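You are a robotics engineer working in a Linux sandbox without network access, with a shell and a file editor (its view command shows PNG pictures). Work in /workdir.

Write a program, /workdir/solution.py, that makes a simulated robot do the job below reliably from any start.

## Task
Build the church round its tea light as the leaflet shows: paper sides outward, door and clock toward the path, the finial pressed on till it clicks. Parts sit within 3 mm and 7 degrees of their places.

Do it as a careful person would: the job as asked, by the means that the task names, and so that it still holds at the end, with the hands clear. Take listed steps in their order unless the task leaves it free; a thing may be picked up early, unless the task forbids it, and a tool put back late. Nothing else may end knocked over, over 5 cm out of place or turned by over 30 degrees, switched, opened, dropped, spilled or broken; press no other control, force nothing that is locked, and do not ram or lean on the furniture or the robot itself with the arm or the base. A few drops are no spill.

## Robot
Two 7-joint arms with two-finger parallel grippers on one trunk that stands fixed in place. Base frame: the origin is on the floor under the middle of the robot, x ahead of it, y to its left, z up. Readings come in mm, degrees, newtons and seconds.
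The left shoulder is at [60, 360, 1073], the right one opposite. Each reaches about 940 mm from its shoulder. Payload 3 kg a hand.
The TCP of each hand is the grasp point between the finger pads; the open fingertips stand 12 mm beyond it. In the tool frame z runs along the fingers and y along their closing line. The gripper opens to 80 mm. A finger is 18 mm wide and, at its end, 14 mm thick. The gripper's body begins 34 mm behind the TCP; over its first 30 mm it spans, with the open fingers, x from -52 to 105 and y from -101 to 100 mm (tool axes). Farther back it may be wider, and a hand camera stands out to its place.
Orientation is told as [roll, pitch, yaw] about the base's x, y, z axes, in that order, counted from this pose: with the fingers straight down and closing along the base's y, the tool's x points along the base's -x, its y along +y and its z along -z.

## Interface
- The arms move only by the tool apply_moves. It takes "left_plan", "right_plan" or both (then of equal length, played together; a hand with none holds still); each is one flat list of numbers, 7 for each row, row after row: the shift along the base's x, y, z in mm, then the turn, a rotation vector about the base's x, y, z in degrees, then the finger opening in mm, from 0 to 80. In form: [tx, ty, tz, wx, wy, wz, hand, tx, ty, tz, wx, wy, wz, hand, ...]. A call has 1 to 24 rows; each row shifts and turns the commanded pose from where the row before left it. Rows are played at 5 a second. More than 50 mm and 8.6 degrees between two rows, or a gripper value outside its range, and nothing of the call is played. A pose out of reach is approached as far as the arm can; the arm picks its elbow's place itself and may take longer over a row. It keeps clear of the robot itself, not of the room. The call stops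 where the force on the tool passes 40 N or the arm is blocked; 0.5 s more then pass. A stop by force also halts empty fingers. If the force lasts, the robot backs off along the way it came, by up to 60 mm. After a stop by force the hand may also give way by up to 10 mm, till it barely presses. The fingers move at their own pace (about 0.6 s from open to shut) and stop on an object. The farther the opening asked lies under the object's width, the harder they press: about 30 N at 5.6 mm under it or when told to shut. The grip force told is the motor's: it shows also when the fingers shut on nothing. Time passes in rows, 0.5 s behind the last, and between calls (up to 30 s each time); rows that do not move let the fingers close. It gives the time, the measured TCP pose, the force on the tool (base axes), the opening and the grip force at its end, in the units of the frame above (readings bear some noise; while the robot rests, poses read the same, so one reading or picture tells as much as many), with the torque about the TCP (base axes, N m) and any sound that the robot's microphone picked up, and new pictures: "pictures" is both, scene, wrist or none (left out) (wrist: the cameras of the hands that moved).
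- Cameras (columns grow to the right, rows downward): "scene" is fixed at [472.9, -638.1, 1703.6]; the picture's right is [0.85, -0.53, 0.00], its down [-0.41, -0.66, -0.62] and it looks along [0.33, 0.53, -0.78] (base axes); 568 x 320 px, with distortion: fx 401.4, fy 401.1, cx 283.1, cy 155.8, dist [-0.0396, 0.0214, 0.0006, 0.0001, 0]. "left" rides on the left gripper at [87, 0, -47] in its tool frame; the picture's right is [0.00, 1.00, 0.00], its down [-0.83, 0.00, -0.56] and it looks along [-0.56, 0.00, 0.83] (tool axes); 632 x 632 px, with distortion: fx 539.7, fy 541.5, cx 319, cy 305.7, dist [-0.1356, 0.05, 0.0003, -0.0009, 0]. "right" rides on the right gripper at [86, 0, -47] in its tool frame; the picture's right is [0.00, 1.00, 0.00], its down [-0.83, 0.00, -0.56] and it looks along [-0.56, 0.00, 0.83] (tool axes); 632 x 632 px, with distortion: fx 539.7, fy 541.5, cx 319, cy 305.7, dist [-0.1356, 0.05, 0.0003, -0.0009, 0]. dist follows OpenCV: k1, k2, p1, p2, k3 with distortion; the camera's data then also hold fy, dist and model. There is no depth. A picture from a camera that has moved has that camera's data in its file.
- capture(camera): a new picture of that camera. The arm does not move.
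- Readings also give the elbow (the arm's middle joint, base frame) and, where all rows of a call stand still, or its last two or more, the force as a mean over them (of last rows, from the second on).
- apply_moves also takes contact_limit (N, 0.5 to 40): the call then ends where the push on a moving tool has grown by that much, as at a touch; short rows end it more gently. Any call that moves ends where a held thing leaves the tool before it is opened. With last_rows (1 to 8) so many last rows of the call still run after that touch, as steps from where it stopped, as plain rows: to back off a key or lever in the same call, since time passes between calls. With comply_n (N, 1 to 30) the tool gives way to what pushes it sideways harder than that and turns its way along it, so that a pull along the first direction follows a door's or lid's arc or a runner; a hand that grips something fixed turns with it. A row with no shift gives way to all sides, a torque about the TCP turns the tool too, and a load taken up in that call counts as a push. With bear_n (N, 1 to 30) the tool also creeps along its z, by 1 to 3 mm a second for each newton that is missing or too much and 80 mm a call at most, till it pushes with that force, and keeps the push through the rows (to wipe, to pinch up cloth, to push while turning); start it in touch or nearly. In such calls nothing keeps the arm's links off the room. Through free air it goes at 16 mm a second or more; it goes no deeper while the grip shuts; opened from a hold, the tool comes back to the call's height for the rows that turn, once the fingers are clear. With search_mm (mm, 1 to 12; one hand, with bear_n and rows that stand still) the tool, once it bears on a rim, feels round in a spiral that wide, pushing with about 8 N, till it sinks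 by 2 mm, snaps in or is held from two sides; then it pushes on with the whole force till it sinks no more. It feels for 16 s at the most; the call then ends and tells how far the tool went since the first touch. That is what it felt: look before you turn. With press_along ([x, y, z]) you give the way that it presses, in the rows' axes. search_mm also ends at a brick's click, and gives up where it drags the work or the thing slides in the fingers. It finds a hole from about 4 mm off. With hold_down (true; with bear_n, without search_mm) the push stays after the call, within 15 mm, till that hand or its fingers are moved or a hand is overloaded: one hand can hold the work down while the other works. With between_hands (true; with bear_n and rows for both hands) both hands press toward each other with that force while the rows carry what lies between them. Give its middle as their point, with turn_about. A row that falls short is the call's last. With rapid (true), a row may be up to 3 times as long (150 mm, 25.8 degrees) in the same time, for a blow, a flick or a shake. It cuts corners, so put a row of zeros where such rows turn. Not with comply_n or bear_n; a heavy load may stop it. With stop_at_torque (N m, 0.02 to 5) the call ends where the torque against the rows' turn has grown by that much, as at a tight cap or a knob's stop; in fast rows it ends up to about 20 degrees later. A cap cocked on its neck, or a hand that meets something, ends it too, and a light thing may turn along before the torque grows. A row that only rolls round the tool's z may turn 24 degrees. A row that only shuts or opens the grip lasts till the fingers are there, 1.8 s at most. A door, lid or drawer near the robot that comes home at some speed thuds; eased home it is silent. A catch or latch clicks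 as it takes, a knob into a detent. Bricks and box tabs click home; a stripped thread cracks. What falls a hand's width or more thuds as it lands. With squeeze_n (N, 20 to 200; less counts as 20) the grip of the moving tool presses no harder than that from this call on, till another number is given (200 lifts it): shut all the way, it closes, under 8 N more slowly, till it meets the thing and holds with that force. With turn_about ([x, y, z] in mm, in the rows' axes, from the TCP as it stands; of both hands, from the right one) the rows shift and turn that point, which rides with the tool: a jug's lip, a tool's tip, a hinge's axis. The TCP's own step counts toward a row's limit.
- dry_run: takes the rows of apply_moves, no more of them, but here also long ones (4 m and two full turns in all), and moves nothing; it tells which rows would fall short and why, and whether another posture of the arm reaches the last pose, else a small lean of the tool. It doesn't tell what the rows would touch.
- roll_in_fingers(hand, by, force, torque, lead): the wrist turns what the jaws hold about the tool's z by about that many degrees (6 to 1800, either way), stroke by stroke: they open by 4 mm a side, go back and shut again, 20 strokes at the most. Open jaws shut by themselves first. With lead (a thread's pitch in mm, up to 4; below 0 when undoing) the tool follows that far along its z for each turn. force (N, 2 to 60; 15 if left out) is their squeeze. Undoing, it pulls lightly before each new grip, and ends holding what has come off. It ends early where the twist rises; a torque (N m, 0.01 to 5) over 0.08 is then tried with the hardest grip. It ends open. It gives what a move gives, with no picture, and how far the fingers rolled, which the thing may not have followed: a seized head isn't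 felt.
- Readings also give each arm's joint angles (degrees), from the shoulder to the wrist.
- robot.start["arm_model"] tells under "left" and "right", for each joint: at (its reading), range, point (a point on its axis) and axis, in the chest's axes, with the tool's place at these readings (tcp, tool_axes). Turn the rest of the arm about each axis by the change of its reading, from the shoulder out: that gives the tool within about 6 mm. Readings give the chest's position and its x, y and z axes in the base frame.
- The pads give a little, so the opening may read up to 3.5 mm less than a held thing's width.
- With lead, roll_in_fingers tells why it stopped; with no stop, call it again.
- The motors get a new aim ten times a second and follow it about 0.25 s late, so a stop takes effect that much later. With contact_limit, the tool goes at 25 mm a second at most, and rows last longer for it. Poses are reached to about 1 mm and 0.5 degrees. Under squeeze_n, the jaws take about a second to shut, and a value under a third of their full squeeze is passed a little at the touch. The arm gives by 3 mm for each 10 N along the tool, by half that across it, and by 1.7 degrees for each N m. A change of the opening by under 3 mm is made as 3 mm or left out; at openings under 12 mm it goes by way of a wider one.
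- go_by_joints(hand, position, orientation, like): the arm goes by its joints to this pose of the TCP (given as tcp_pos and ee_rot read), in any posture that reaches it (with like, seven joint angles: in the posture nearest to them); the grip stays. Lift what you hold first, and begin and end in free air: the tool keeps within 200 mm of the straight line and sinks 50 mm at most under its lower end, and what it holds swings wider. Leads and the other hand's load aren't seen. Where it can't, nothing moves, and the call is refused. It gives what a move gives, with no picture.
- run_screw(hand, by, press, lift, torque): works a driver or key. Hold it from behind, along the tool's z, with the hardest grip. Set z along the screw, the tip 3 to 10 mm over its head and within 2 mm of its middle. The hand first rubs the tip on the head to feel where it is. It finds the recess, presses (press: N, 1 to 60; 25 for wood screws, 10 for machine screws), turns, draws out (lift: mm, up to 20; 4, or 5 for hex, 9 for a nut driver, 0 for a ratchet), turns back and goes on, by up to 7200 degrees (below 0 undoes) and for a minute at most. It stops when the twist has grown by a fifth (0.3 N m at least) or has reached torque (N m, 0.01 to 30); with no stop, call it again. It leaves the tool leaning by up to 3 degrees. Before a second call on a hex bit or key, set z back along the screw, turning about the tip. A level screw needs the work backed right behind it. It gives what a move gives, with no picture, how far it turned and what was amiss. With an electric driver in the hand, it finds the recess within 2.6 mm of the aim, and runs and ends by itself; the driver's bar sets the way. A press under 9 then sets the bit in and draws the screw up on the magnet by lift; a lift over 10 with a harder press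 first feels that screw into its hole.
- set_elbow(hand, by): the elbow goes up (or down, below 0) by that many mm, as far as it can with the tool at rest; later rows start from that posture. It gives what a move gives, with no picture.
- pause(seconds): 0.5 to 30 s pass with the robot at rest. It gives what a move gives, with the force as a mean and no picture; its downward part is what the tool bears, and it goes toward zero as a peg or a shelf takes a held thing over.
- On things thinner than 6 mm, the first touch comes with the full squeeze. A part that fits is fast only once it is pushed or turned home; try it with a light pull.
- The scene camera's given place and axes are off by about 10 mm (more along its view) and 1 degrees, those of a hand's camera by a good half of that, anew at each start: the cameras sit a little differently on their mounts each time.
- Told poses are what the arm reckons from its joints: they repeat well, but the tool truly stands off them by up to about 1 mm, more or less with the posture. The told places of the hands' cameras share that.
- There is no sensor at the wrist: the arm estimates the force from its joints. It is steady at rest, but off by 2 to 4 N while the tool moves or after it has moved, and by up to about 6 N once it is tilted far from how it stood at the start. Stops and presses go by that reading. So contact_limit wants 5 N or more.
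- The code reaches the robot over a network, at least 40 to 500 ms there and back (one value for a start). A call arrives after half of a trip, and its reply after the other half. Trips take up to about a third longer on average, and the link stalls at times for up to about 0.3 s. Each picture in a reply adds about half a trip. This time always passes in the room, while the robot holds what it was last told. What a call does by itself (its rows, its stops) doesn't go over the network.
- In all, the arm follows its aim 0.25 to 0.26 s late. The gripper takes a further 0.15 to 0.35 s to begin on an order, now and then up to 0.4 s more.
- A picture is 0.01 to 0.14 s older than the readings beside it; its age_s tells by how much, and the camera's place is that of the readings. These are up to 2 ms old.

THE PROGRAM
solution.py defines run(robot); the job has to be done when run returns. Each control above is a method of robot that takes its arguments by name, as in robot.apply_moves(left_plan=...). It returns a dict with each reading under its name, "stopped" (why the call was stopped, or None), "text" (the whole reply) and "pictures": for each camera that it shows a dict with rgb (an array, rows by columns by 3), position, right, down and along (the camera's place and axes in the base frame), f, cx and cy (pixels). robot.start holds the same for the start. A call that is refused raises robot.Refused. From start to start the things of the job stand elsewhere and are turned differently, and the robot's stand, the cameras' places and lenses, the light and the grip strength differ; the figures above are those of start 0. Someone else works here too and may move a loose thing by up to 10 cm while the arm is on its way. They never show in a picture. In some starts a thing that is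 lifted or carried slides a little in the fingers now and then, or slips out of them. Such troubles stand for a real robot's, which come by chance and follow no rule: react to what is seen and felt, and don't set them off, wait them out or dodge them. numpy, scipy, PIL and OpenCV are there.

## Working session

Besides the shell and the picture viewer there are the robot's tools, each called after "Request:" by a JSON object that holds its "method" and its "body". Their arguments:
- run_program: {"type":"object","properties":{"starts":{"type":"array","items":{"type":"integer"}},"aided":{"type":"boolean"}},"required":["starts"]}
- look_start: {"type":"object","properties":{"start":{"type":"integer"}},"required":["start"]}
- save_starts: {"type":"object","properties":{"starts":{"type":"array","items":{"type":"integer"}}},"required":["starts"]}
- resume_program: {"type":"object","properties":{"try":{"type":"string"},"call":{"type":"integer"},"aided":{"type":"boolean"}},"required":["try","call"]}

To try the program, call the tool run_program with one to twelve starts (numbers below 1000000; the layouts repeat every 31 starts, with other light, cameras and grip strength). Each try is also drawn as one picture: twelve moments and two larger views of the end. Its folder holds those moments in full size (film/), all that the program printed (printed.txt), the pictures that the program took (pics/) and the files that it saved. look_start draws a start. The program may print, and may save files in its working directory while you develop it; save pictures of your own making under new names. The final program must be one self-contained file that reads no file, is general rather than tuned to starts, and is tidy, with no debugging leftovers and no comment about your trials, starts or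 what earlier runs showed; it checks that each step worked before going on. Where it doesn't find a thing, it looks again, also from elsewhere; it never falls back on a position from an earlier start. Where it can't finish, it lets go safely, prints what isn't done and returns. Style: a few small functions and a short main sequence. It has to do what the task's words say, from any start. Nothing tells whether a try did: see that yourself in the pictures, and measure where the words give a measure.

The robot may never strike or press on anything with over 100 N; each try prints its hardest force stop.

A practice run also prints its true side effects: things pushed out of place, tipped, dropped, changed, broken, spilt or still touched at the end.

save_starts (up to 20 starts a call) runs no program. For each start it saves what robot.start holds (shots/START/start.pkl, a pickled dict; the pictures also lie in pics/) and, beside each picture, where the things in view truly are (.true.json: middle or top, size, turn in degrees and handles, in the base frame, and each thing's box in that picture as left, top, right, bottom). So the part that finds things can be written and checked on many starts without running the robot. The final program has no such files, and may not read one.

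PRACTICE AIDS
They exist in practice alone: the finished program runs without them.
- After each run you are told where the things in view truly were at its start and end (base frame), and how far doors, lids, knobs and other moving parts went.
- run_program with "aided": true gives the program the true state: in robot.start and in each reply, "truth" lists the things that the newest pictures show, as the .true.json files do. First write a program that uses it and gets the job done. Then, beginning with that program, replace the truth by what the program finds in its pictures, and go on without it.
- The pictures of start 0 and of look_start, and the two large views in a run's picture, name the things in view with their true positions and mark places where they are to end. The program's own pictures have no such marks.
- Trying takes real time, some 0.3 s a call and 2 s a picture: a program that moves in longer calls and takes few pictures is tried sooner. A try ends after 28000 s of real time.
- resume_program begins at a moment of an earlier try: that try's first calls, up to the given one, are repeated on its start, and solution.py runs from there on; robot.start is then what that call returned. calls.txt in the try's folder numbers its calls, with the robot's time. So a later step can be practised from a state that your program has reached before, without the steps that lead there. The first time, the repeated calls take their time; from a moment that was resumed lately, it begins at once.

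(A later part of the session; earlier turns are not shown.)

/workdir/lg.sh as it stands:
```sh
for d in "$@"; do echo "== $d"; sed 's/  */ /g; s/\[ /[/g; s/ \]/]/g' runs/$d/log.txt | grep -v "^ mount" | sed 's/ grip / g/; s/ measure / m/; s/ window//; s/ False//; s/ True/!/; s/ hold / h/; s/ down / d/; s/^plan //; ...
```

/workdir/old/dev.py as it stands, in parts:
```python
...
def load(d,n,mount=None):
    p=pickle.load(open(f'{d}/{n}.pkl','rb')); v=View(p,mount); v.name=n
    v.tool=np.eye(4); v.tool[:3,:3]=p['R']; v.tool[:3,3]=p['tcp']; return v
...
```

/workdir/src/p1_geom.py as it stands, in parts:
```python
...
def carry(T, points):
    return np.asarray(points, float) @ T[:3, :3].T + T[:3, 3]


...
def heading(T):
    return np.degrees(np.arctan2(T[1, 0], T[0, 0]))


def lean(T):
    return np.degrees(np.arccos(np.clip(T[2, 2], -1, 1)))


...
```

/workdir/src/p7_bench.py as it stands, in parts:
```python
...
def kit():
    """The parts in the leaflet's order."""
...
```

```bash
cd /workdir && sh lg.sh 021_start69 021_start70 | cut -c1-900; grep mount runs/021*/log.txt
```

```text
== 021_start69

Not done: tea light, first wall, second window wall, blue window gable, red door gable, roof, clock block, belfry, spire, finial, first tree, second tree (the front of the second window wall is not to|
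cpu 42|
== 021_start70

tea light 51 r .0 .0| MOVED church roof [772. -256. 955.] [832. -305. 955.] tilt 0 call 56| 17 m.9 .87 [.4 .7] | g36.2 | 18 h.7 [-.1 -.2 -.9] | 19 m.98 .07 [.3 0.] | d[.1 -.2 .3] 5.5 | 20 m.84 .25 [.3 .2] | 21 m.95 .82 [.7 .1] |
first wall 79 l 1.19 3.0| 22 m.99 .93 [.6 .2] | g5.4 | refused [3. 20. 2. 84. 30. 70. 97.] [41. 27. -3. 67. -19. 62. -136.] | refused [3. 20. 2. 76. 29. 77. 101.] [41. 27. -3. 77. -20. 53. -133.] | refused [3. 20. 2. 76. 29. 77. 101.] [41. 27. -3. 67. -19. 62. -136.] | refused [2. 22. 2. 66. 28. 84. 104.] [22. 18. -1. 83. 2. 64. -12.] | 23 h.94 [0. -1.4 .7] | 24 m.94 .93 [.3 .1] | d[.2 -.3 .4] 4.4 | 25 m.93 .31 [6. 0.] | 26 m.98 .88 [5.9 .2] | 27 m.98 .88 [7.5 .1] |
first wall 120 r .0 .0| 28 m.95 .44 [8.8 .1] | g5.5 | SLID [4.1 .3 2.7] tilt 0 0| 29 h.8 [2. .2 1.] | 30 m.93 .13 [.4 .1] | d[.1 .4 59.7] 1.4! | d[.6 .1 59.6] 1.5! | SLID [4. -.1 2.9] tilt 0 0| 31 h.84 [1.9 0. 1.2] | 32 m.94 .14 [.3 .1] | d[-.2 .1 59.7] 2.0! | d[-.3 .3 59.7] 1.2! | SLID [4.4 .3 2.4] tilt 0 0| 33 h.81 [2. .1 1.3] | 34 m.94 .12 [.4 0.] | d[-.9 .3 57.7] .6! | d[-.4 .5 57.8] .8! |
TROUBLE first wall 159 it does not go in| 35 h.9 [3.1 -2.8 .3] | SLID [-3.8 .3 2.6] tilt 0 0|
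replan first wall 166 .31| 36 h.99 [.4 .5 -.2] | 37 m.96 .1 [.6 .1] | d[-.4 .1 .7] .8! | 38 m.88 .28 [.4 0.] |
second wall 179 l 5.15 3.0!| 39 m.98 .9 [.3 .1] | g5.4 | refused [2. 31. 2. 58. 28. 83. 103.] [28. 30. -6. 67. -22. 100. -57.] | 40 h.94 [-.1 -.2 -.6] | 41 m1.0 .96 [.3 .1] | d[.2 -.3 -.4] .5! |
second wall 209 l 1.19 3.0| 42 m.88 .94 [.6 .1] | g5.4 | refused [4. 19. 1. 84. 31. 70. 97.] [34. 15. -3. 86. -18. 54. -141.] | refused [4. 20. 1. 77. 30. 76. 100.] [33. 16. -3. 94. -20. 46. -138.] | refused [4. 20. 1. 77. 30. 76. 100.] [34. 15. -3. 86. -18. 54. -141.] | refused [3. 21. 0. 67. 29. 84. 104.] [18. 13. -1. 90. 3. 61. -15.] | 43 h.97 [.3 1.5 -.9] | 44 m.92 .82 [.4 0.] | d[-.4 .1 58.2] .8! | d[-.4 .1 57.5] 1.7! | d[-.6 -.1 57.] .7! | SLID [1.8 -.6 .7] tilt 2 0| 45 h.96 [.2 1.7 1.] | 46 m.92 .85 [.4 .2] | d[-.3 -.4 56.9] 1.8! | d[-.5 -.4 55.5] 1.5! | d[.2 -.3 .4] .6! | 47 m.93 .71 [.2 .1] |
blue gable 251 l 2.57 38.0!| 48 m.96 .65 [.1 .1] | g5.5 | 49 h.94 [-.9 .4 .4] | 50 m.99 .46 [.4 .1] | d[-.1 .6 -.1] 5.5 |
blue gable 277 l 1.39 3.0| 51 m.99 .97 [.4 0.] | g5.4 | 52 h.89 [1. -1.6 .2] | 53 m.91 .88 [.4 0.] | d[.3 -.6 .1] 3.3 | 54 m.96 .74 [.5 .1] |
red door gable 304 l .17 15.0| 55 m.96 .94 [.5 0.] | g5.5 | 56 h.99 [-.9 .1 -.4] | 57 m.95 .77 [.4 .1] | d[-.1 -.3 -.3] 4.1 | 58 m.98 .51 [.5 .3] |
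roof 329 r .0 .0| 59 m.09 .2 [8.2 1.4] |
TROUBLE roof 339 the roof is not where it was|
roof 344 r .0 .0| 60 m.92 .84 [.1 .1] | g33.6 | 61 h.85 [.3 -.2 .1] | 62 m1.0 .0 [.9 .1] | d[-.5 -.2 .1] 3.4 | 63 m.91 .0 [.4 .1] | 64 m.93 .75 [.4 0.] |
clock block 371 r .0 .0| 65 m1.0 .85 [.5 .1] | g33.5 | 66 h.92 [-.2 -.4 -.7] | 67 m.86 .42 [.6 .1] | d[.5 .5 -.4] 3.7 | 68 m.89 .85 [.5 .1] |
belfry 393 r .0 .0| 69 m1.0 .79 [.5 0.] | g33.0 | 70 h.71 [-.3 -.2 -.8] | 71 m.9 .69 [.7 .1] | d[.2 -.2 5.5] -1.4! | d[-.3 -.3 -.1] 1.8 | 72 m.94 .71 [.6 .4] |
spire 417 r 1.03 3.0| 73 m.95 .85 [.7 .1] | g33.5 | 74 h.9 [-.6 -.1 .2] | 75 m.93 .81 [.5 .1] | d[-.4 -.1 -.2] 3.3 | 76 m.98 .84 [.9 .1] |
finial 441 r 3.08 9.0| 77 m.89 .76 [.7 .1] | g17.3 | 78 h.73 [.5 -1.1 2.3] | 79 m.93 .0 [.9 .2] | d[-.7 .1 .7] 4.4 | press 2.42 6.6 .0 | press 2.22 8.4 .0 | press 2.22 1.5 .0 | press 1.92 12.1 .0 | press 1.92 12.3 .0 | HEARD snap 469| press 1.02 14.5 1.0 | 80 m.74 .18 [1. 1.5] | 81 m.87 .62 [1. 0.] |
first tree 478 r .52 35.0| 82 m.67 .9 [.5 .2] | 83 m.62 .94 [1.9 .9] | g34.3 | refused [44. 42. 5. 51. -6. 53. -176.] [25. 26. 3. 59. 15. 79. -42.] | refused [44. 42. 5. 51. -6. 53. -176.] [24. 26. 4. 59. 15. 79. -42.] | refused [44. 42. 5. 51. -6. 53. -176.] [24. 26. 4. 59. 15. 79. -42.] | refused [44. 42. 5. 51. -6. 53. -176.] [24. 26. 4. 59. 15. 79. -42.] | refused [44. 42. 5. 51. -6. 53. -176.] [24. 26. 4. 59. 15. 79. -42.] | refused [44. 42. 5. 51. -6. 53. -176.] [24. 26. 4. 59. 15. 79. -42.] | refused [44. 42. 5. 51. -6. 53. -176.] [24. 26. 4. 59. 15. 79. -42.] | refused [44. 42. 5. 51. -6. 53. -176.] [24. 26. 4. 59. 15. 79. -42.] |
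TROUBLE first tree 498 the right arm found no way| refused [45. 45. 6. 40. -6. 60. -176.] [44. 21. 3. 65. -3. 77. -67.] | refused [42. 23. 7. 74. -5. 49. -175.] [42. -3. 1. 90. 0. 93. 43.] | 84 h.58 [-1.8 -.5 .3] |
replan first tree 505 .81!| refused [44. -3. -1. 90. 0. 93. 43.] [41. 44. 2. 55. 0. 46. -183.] | press 2.02 -.5 .0 | press 1.92 1.4 .0 | press 1.82 3.1 .0 | press 1.62 4.9 .0 | press 1.62 7.1 .0 | press 1.52 8.6 .0 | press 1.32 1.3 .0 | press 1.32 1.4 .0 | press 1.22 14.3 .0 | press 1.12 14.3 .0 | press .92 16.5 .0 | press .82 18.4 .0 | press .82 19.8 .0 | press .72 22.5 .0 | press .62 24.2 .0 | press .52 26.2 .0 | press .32 28.0 .0 | press .32 28.0 .0 | press .22 29.6 .0 | press 2.52 -.5 .0 | press 2.02 1.2 .0 | press 2.02 2.4 .0 | press 1.82 4.6 .0 | press 1.72 6.3 .0 | press 1.62 8.0 .0 | press 1.52 9.9 .0 | press 1.32 11.7 .0 | press 1.22 13.7 .0 | press 1.12 16.0 .0 | press 1.12 15.5 .0 | press 1.02 17.5 .0 | press .92 19.3 .0 | press .72 2.7 .0 | press .82 22.8 .0 | press .72 24.6 .0 | press .52 26.7 .0 | press .42 28.6 .0 | press 2.62 -1.2 .0 | press 2.12 -.4 .0 | press 2.12 1.2 .
Not done: finial, first tree, second tree (finial: it does not stay in its place).|
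cpu 107|
runs/021_start69/log.txt:   mount [-6.3 -7.7 11.   0.5  0.4 -0.2 -2.3  7.6 -4.3  0.4] 0.17 
runs/021_start69/log.txt:   mount [ 0.1 -0.  -0.3 -0.  -0.   0.  -0.  -0.1  0.3 -0. ] 1.96 
runs/021_start69/log.txt:   mount [ 0.2  5.2  7.2  0.1  0.4 -0.3 -0.2 -0.4 -0.2  0. ] 0.21 
runs/021_start69/log.txt:   mount [ 0.1 -0.2  0.  -0.  -0.   0.   0.   0.  -0.1 -0. ] 0.47 
runs/021_start70/log.txt:   mount [  6.3  -6.3 -11.4   0.2   0.4  -0.1   1.1   6.    1.   -0. ] 0.26 
runs/021_start70/log.txt:   mount [ 0.  -0.   0.1  0.  -0.   0.   0.   0.  -0.1 -0. ] 0.26 
runs/021_start70/log.txt:   mount [-1.3  3.5  1.7 -0.2  0.1  0.1  0.1 -0.7 -0.1 -0.1] 0.26 
runs/021_start70/log.txt:   mount [-0.3 -0.4 -0.  -0.   0.  -0.  -0.   0.  -0.1  0. ] 0.33 
```

```bash
cd /workdir && sed -i 's|s/0\\.\\(\[0-9\]\\)/.\\1/g|s/\\b0\\.\\([0-9]\\)/.\\1/g; s/\\.0\\b//g|' lg.sh && cat lg.sh; grep -v truth runs/021_start70/moves.txt | sed -n '222,236p;505,522p' | cut -c1-200; ls runs/021_start69/pics | wc -l; ls runs/021_start69/pics | tail -14 | tr '\n' ' '
```

```text
for d in "$@"; do echo "== $d"; sed 's/  */ /g; s/\[ /[/g; s/ \]/]/g' runs/$d/log.txt | grep -v "^ mount" | sed 's/ grip / g/; s/ measure / m/; s/ window//; s/ False//; s/ True/!/; s/ hold / h/; s/ down / d/; s/^plan //; s/\b0\.\([0-9]\)/.\1/g; s/\.0\b//g' | cut -c1-200 | awk '/^ /{printf "%s|",$0;next}{printf "\n%s|",$0}'; echo; done
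222 apply left 468.5 [742.5, 219.1, 1042.6] [-0.2, 30.3, 101.3] [4.3, 23.3, 1.7, 95.0, 34.2, 56.9, 89.3] 5.4 [1.3, 0.6, -1.4]  
223 apply left 470.2 [742.6, 219.1, 1112.0] [-0.2, 30.3, 101.4] [4.2, 20.3, 1.1, 89.6, 32.0, 64.3, 93.9] 5.4 [0.1, -0.5, -1.4]  
224 go_by left 471.9 [741.7, 219.7, 1162.5] [-0.3, 30.4, 101.3] [4.0, 19.3, 0.8, 84.1, 30.7, 70.0, 97.1] 5.4 [0.9, 0.4, 0.3]  
225 go_by left 473.1 [741.7, 220.1, 1212.1] [-0.2, 30.3, 101.4] [3.7, 19.6, 0.6, 76.8, 29.8, 76.5, 100.4] 5.4 [1.6, -1.3, 0.2]  
226 go_by left 474.5 [741.4, 220.5, 1261.8] [-0.2, 30.3, 101.4] [3.2, 21.4, 0.5, 67.1, 29.1, 83.5, 103.9] 5.4 [-0.3, 0.5, -0.2]  
227 go_by left 476.1 [672.9, 236.2, 1282.0] [-0.2, 30.3, 101.4] [2.7, 6.7, 0.0, 84.5, 29.6, 81.7, 101.6] 5.4 [-0.6, 0.6, 1.1]  
228 go_by left 479.7 [675.9, 169.2, 1188.3] [1.6, -15.6, -31.5] [10.2, 5.5, 6.7, 98.9, 1.9, 60.1, -15.2] 5.4 [-0.3, 0.3, -1.2]  
229 go_by left 483.3 [633.1, 49.8, 1127.2] [0.1, 29.8, -179.5] [27.1, 4.4, 3.6, 113.2, -24.4, 38.8, -133.0] 5.4 [1.6, 0.1, -0.1]  
230 go_by left 484.5 [694.9, 16.7, 1107.3] [-0.3, 30.2, 179.7] [31.7, 17.3, -1.4, 98.8, -23.1, 39.7, -134.9] 5.4 [-1.0, -1.2, -0.9]  
231 apply left 486.7 [695.0, 16.3, 1067.4] [0.0, 29.9, -179.7] [31.7, 19.6, -1.7, 101.3, -24.8, 35.4, -132.2] 5.4 [-1.5, -0.9, 1.2]  
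232 apply left 487.7 [695.1, 16.3, 1067.7] [0.0, 29.9, -179.7] [31.6, 19.5, -1.7, 101.2, -24.8, 35.5, -132.3] 5.4 [-1.2, -0.9, 1.4]  
233 apply left 489.1 [694.9, 16.3, 1061.8] [0.0, 29.9, -179.7] [31.7, 19.9, -1.8, 101.6, -25.1, 34.8, -131.9] 5.4 [-2.2, -1.0, 1.4]  
234 apply left 489.9 [695.0, 16.6, 1058.4] [0.0, 29.9, -179.7] [31.7, 20.1, -1.8, 101.8, -25.2, 34.4, -131.7] 5.4 [-1.1, -1.0, 1.3]  
235 apply left 490.7 [695.9, 16.0, 1056.4] [0.0, 29.9, -179.7] [31.7, 20.5, -1.8, 101.6, -25.3, 34.3, -131.6] 5.4 [-1.5, -0.9, 0.9]  
236 apply left 496.2 [695.6, 16.5, 1050.4] [0.2, 30.1, -180.0] [31.5, 20.6, -1.9, 102.4, -25.8, 33.0, -131.4] 5.4 [0.6, -1.1, 0.2]  
505 apply left 970.4 [447.6, 197.0, 1353.5] [0.3, -49.9, -90.2] [16.1, -30.0, -10.5, 118.0, 44.4, 85.7, -84.5] 14.5 [-0.2, 2.3, 2.8]  
506 go_by left 973.9 [329.6, 520.0, 1300.3] [0.0, -0.1, 0.2] [-31.2, -40.4, 0.3, 121.6, 0.2, 98.6, -30.8] 14.5 [0.0, -0.3, 0.4]  
507 go_by right 978.0 [561.2, 106.5, 1204.3] [-16.1, -6.4, 113.5] [42.3, 12.0, 0.6, 88.5, 0.4, 62.1, -69.8] 34.3 [1.5, -1.2, -0.8]  
508 go_by right 981.5 [640.6, 178.2, 1112.5] [-0.2, 35.0, -135.4] [38.4, 27.2, 5.1, 87.4, -1.6, 30.5, -181.3] 34.3 [-1.1, -2.9, -1.1]  
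509 go_by right 983.1 [692.1, 225.6, 1092.9] [-0.2, 34.9, -135.4] [39.4, 44.3, 5.2, 62.3, -3.0, 38.6, -181.0] 34.3 [-0.5, -2.0, -0.8]  
510 apply right 988.5 [692.1, 225.8, 972.9] [-0.2, 34.9, -134.9] [39.8, 50.6, 4.2, 69.0, -2.2, 25.6, -182.0] 34.2 [-0.9, -0.2, 0.0]  
511 apply right 990.8 [692.2, 225.6, 958.1] [-0.2, 34.9, -134.9] [39.6, 51.9, 4.4, 69.1, -2.6, 24.3, -181.8] 34.2 [0.3, 0.1, 1.7]  stopped in row 7 (right hand): the force on the tool changed by as mu
512 apply right 992.3 [692.2, 225.6, 958.0] [-0.2, 34.9, -134.9] [39.6, 51.9, 4.4, 69.1, -2.6, 24.3, -181.8] 43.2 [0.3, 0.0, 0.8]  
513 apply right 993.9 [692.2, 226.0, 1003.2] [-0.2, 34.9, -134.9] [39.2, 48.5, 5.1, 68.2, -3.2, 28.5, -181.4] 43.2 [-0.5, -2.8, -0.4]  
514 apply right 994.9 [692.1, 226.1, 1003.3] [-0.2, 34.9, -134.9] [39.2, 48.5, 5.1, 68.2, -3.2, 28.5, -181.4] 43.2 [-0.6, -2.7, -0.4]  
515 apply right 997.4 [692.6, 226.1, 1003.0] [0.2, 35.0, -134.6] [39.4, 48.6, 4.9, 68.1, -3.5, 28.5, -181.3] 0.0 [-0.2, -0.7, 0.5]  
516 apply right 999.2 [692.6, 225.7, 1062.9] [0.2, 34.9, -134.7] [38.9, 45.4, 5.8, 64.8, -4.0, 35.1, -181.0] 0.0 [0.2, 0.1, -1.6]  
517 go_by right 1001.2 [669.9, 205.7, 1242.9] [0.2, 35.0, -134.7] [38.0, 38.1, 8.4, 50.9, -4.9, 56.3, -180.8] 0.0 [0.5, -2.7, -0.1]  
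518 go_by right 1002.9 [659.4, 68.4, 1307.3] [-38.3, -5.3, 173.2] [21.4, 26.1, 9.4, 58.0, 29.7, 77.1, -144.0] 0.0 [-0.2, 0.2, -0.7]  
519 go_by right 1004.5 [586.2, -35.4, 1440.5] [-44.8, -54.8, 158.8] [3.8, 14.0, 11.5, 65.3, 64.0, 97.9, -108.0] 0.0 [-0.7, -0.6, -2.1]  
520 go_by right 1006.2 [469.8, -149.5, 1596.6] [-120.9, -90.0, -119.2] [-9.8, 2.0, 8.7, 72.4, 99.0, 119.7, -72.0] 0.0 [-0.7, -0.1, -0.5]  
521 go_by right 1008.1 [692.1, -34.4, 1267.8] [160.5, -89.9, -40.1] [3.3, 44.1, 10.8, 53.5, 80.4, 108.2, -97.2] 0.0 [-3.2, -0.3, -0.6]  
522 apply right 1011.4 [692.7, -34.7, 1242.5] [129.9, -89.9, -10.1] [3.2, 43.3, 10.5, 57.7, 79.5, 107.3, -100.7] 0.0 [-2.1, -1.5, -1.1]  
42
053_right.json 053_right.png 056_right.json 056_right.png 063_left.json 063_left.png 067_left.json 067_left.png 071_left.json 071_left.png 075_left.json 075_left.png 079_left.json 079_left.png 
```

```bash
cd /workdir && grep -v truth runs/021_start70/moves.txt | sed -n '235,252p' | awk -F'[][]' '{print $1,$2,"|",$4,"|",$8,substr($9,1,22)}'; python3 - <<'E'
from dev import *
K=pickle.load(open('runs/021_start70/kept.pkl','rb'))
for k in K:
    if k['when'] in('hover',) and ('wall' in k['name'] or 'gable' in k['name']):
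        sh=[t for t in kit() if t.name==k['name']][0].shape;T=k['tool']@k['hold'];m=carry(T,sh.middle);B=dict(k['things'])['base']
        t=min([t for t in k['truth'] if 'size' in t],key=lambda t:np.linalg.norm(t['centre']-m));bt=[t for t in k['truth'] if t['name']=='church base']
        print(k['n'],k['name'][:8],'true-est',t['centre']-m,t['tilt'],round(lean(T),1),'yaw',t['yaw'],round(heading(T),1),'base',bt[0]['centre'][:2]-B[:2,3] if bt else '',round(heading(B),1))
E
```

```text
235 apply left 490.7  695.9, 16.0, 1056.4 | 0.0, 29.9, -179.7 | -1.5, -0.9, 0.9   
236 apply left 496.2  695.6, 16.5, 1050.4 | 0.2, 30.1, -180.0 | 0.6, -1.1, 0.2   
237 apply left 497.5  695.0, 16.5, 1049.3 | 0.3, 30.5, -179.8 | -0.7, -0.6, 0.8   stopped in row 4 (le
238 apply left 498.8  695.0, 16.5, 1048.6 | 0.1, 30.3, -179.8 | -1.6, -0.4, 1.7   stopped in row 4 (le
239 apply left 500.1  694.8, 16.3, 1048.1 | 0.3, 30.5, -179.6 | -2.6, 0.3, 0.7   stopped in row 4 (le
240 apply left 501.6  695.6, 16.9, 1067.6 | 0.0, 30.1, 179.7 | -0.6, -0.6, -0.5   
241 apply left 502.6  695.5, 16.7, 1067.3 | 0.0, 30.1, 179.7 | -0.7, -0.4, -0.4   
242 apply left 504.0  694.3, 16.2, 1061.3 | 0.0, 30.0, -179.8 | 0.1, -1.3, 0.4   
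243 apply left 504.9  694.6, 16.6, 1058.0 | 0.0, 30.0, 179.7 | -1.4, -1.3, -0.6   
244 apply left 505.8  694.7, 17.1, 1055.9 | 0.0, 30.0, 179.7 | 0.6, -1.7, 1.2   
245 apply left 511.2  695.0, 16.7, 1049.6 | 0.0, 30.0, -179.8 | 1.0, -0.1, -1.0   
246 apply left 512.5  694.2, 16.3, 1047.9 | 0.0, 30.1, -179.8 | -1.2, -0.2, 1.8   stopped in row 4 (le
247 apply left 513.8  694.0, 16.3, 1046.5 | 0.0, 30.1, -179.8 | -2.7, 0.7, 1.5   stopped in row 3 (le
248 apply left 518.6  694.7, 16.4, 991.4 | 0.0, 29.8, -179.8 | 0.4, -0.5, 0.6   stopped in row 20 (l
249 apply left 519.8  694.6, 16.4, 991.3 | 0.0, 29.8, -179.8 | -0.5, -0.6, -0.4   
250 apply left 521.5  694.9, 16.7, 1035.9 | 0.0, 29.8, -179.8 | 0.1, -0.9, -0.9   
251 apply left 522.5  694.8, 16.8, 1036.2 | 0.0, 29.8, -179.8 | -0.1, -0.9, -0.8   
252 apply left 524.2  694.7, 16.7, 1036.2 | 0.0, 29.8, -179.8 | 0.0, -0.8, -0.9   
23 first wi true-est [-0.52  0.12  0.17] 0 0.1 yaw 0.0 0.0 base [ 0.49 -0.48] -90.0
29 first wi true-est [4.1  0.26 2.66] 0 0.1 yaw 0.0 0.1 base [ 0.43 -0.72] -89.9
31 first wi true-est [ 3.96 -0.06  2.86] 0 0.2 yaw 0.0 -0.0 base [ 0.45 -0.34] -90.0
33 first wi true-est [4.4  0.28 2.36] 0 0.2 yaw 0.0 -0.0 base [ 0.38 -0.62] -89.9
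36 first wi true-est [ 0.51  0.48 -0.17] 0 0.0 yaw 0.0 0.3 base [ 0.67 -0.42] -89.9
40 second w true-est [-0.23  0.07  0.74] 0 0.1 yaw 101.0 101.3 base [ 0.09 -0.23] -89.8
43 second w true-est [ 0.29 -0.44  0.41] 0 0.1 yaw -180.0 -179.7 base [ 0.09 -0.23] -89.8
45 second w true-est [ 1.79 -0.55  0.71] 2 0.1 yaw 180.0 179.7 base [-0.13  0.57] -89.9
49 blue win true-est [ 0.35 -0.47 -0.03] 0 0.4 yaw -79.0 -78.8 base [0.57 0.35] -90.1
52 blue win true-est [0.13 0.12 0.66] 0 0.3 yaw 90.0 89.8 base [0.57 0.35] -90.1
56 red door true-est [-0.67 -0.52  1.08] 0 0.1 yaw -90.0 -90.3 base [0.26 0.26] -90.1
```

```bash
cd /workdir && python3 - <<'E'
import cv2,glob,numpy as np
fs=sorted(glob.glob('runs/021_start69/pics/*.png'))
print([f.split('/')[-1] for f in fs])
ims=[cv2.resize(cv2.imread(f),(400,400),interpolation=cv2.INTER_AREA)[::-1,::-1] for f in fs[-6:]]
cv2.imwrite('my/a.png',np.vstack([np.hstack(ims[:3]),np.hstack(ims[3:])]))
E
```

```text
['000_left.png', '000_right.png', '000_scene.png', '007_right.png', '010_right.png', '015_left.png', '018_left.png', '025_left.png', '029_left.png', '032_left.png', '034_left.png', '042_right.png', '045_right.png', '048_right.png', '053_right.png', '056_right.png', '063_left.png', '067_left.png', '071_left.png', '075_left.png', '079_left.png']
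```

View /workdir/my/a.png

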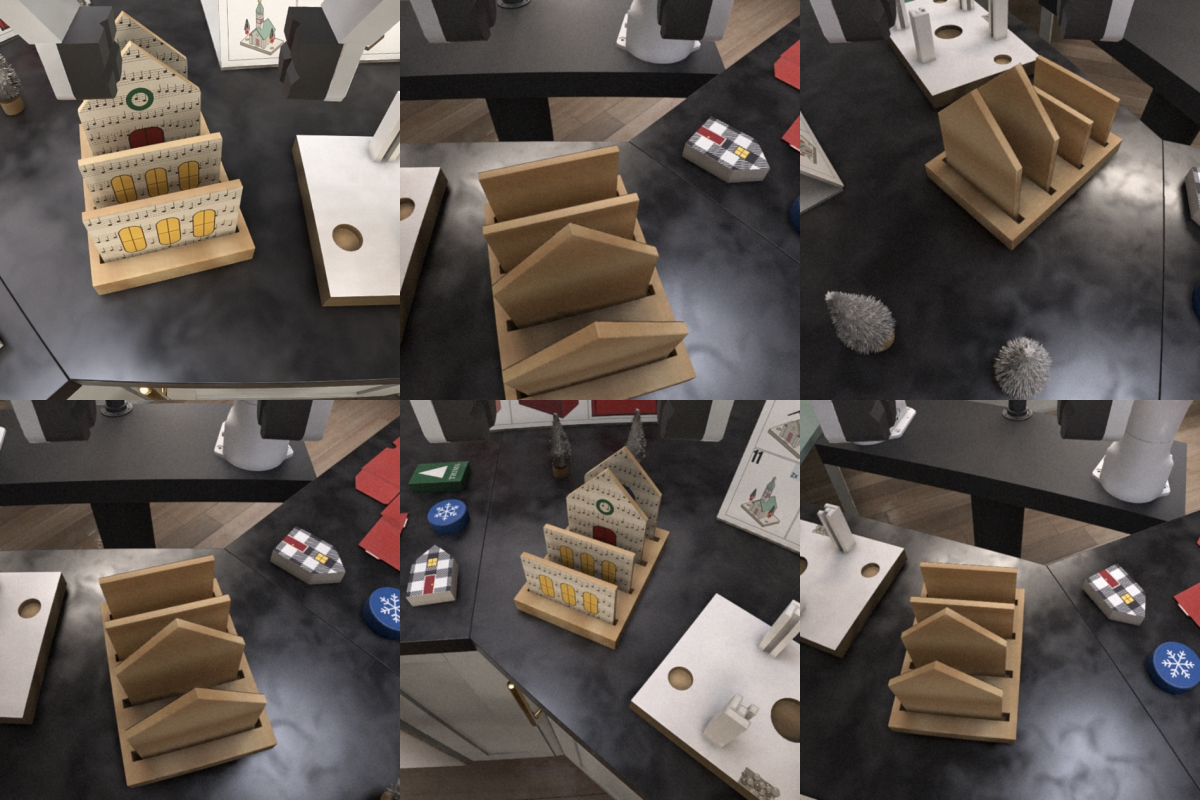

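```bash
cd /workdir && cat old/x_dith.py; sed -n '228,240p' runs/021_start70/calls.txt | cut -c1-150; grep -n "" runs/021_start70/calls.txt | sed -n '1,3p' | cut -c1-200
```

```text
exec(open('/workdir/x_log.py').read()) if False else None
import sys,traceback
sys.stdout=open('log.txt','w',buffering=1)
np.set_printoptions(precision=2,suppress=True,linewidth=200)
def note(*a,**k): pass
keep=held=note
def sway(arm,tool,axis,top,bottom,amp,rate,per=8):
    n=int((top-bottom)/rate/per+1)*per
    return arm.trace([pose(axis*amp*np.sin(2*np.pi*(i+1)/per)+UP*(top+(bottom-top)*(i+1)/n))@tool for i in range(n)],contact_limit=10)
def tw(arm):
    arm.look();T=arm.tool@arm.hold;m=carry(T,arm.load.shape.middle)
    t=min([t for t in arm.reply['truth'] if 'size' in t],key=lambda t:np.linalg.norm(t['centre']-m))
    b=[t['centre'] for t in arm.reply['truth'] if t['name']=='church base']
    return T[:3,:3].T@(t['centre']-m),t['tilt'],b
def job(robot):
    bench=Bench(robot);survey(bench)
    thing=bench.parts[WHICH(robot)];plan=plan_carry(bench,thing);arm=plan.arm
    print(thing.name,arm.name,'tilt',round(180-lean(plan.hold)))
    pick(bench,thing,plan);travel(bench,arm,plan.put_posture)
    end=inv(bench.base.T)@plan.end
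    def trial(e,across,amp,rate):
        arm.go(raised(bench.base.T@end@inv(arm.hold),77))
        refit(bench,bench.base,[arm.look()],4)
        E=bench.base.T@end;axis=E[:3,0];good=E@inv(arm.hold);tool=pose(axis*e+E[:3,1]*across)@good
        for h in (9,5,3): arm.go(raised(tool,62+h),5)
        ok=sway(arm,tool,axis,65,58,amp,rate) if amp else True
        ok2=arm.move(raised(tool,35),3,contact_limit=6)
        print('e',e,across,'amp',amp,rate,'->',ok,ok2,round(arm.tool[2,3]-tool[2,3],1),arm.force,*tw(arm))
        if arm.tool[2,3]-tool[2,3]>45: return False
        arm.move(raised(good,30),3,contact_limit=12);arm.move(raised(good,-1),3,contact_limit=8)
        arm.set_grip(12);arm.go(good,3);arm.set_grip(0)
        return True
    for a in [(0,0,2.5,.12),(1,0,0,0),(-1,0,0,0),(2,0,2.5,.12),(-2,0,2.5,.12),(0,1,2.5,.12),(2,-1,2.5,.12),(2,0,1.5,.12),(-2,0,1.5,.12),(3,0,2.5,.12),(-3,0,2.5,.12),(2,0,2.5,.25),(-2,0,2.5,.25),(4,0,2.5,.12),(-4,0,2.5,.12),(1.7,0,0,0),(-1.7,0,0,0)]:
        if not trial(*a):
            for e in (-np.sign(a[0])*3,0,-np.sign(a[0])*6):
                if trial(e,0,3.5,.12): break
            else: return
def WHICH(robot): return 1 if int(abs(robot.start['left_tcp_pos'][0])*10)%2 else 3
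def run(robot):
    try: job(robot)
    except Exception: print('CRASH',traceback.format_exc()[-700:])
228 479.7 s go_by_joints
229 483.3 s go_by_joints
230 484.5 s go_by_joints
231 486.7 s apply_moves
232 487.7 s apply_moves
233 489.1 s apply_moves
234 489.9 s apply_moves
235 490.7 s apply_moves
236 496.2 s apply_moves
237 497.5 s apply_moves
238 498.8 s apply_moves
239 500.1 s apply_moves
240 501.6 s apply_moves
1:1 1.4 s apply_moves
2:2 2.4 s apply_moves
3:3 4.9 s go_by_joints
```

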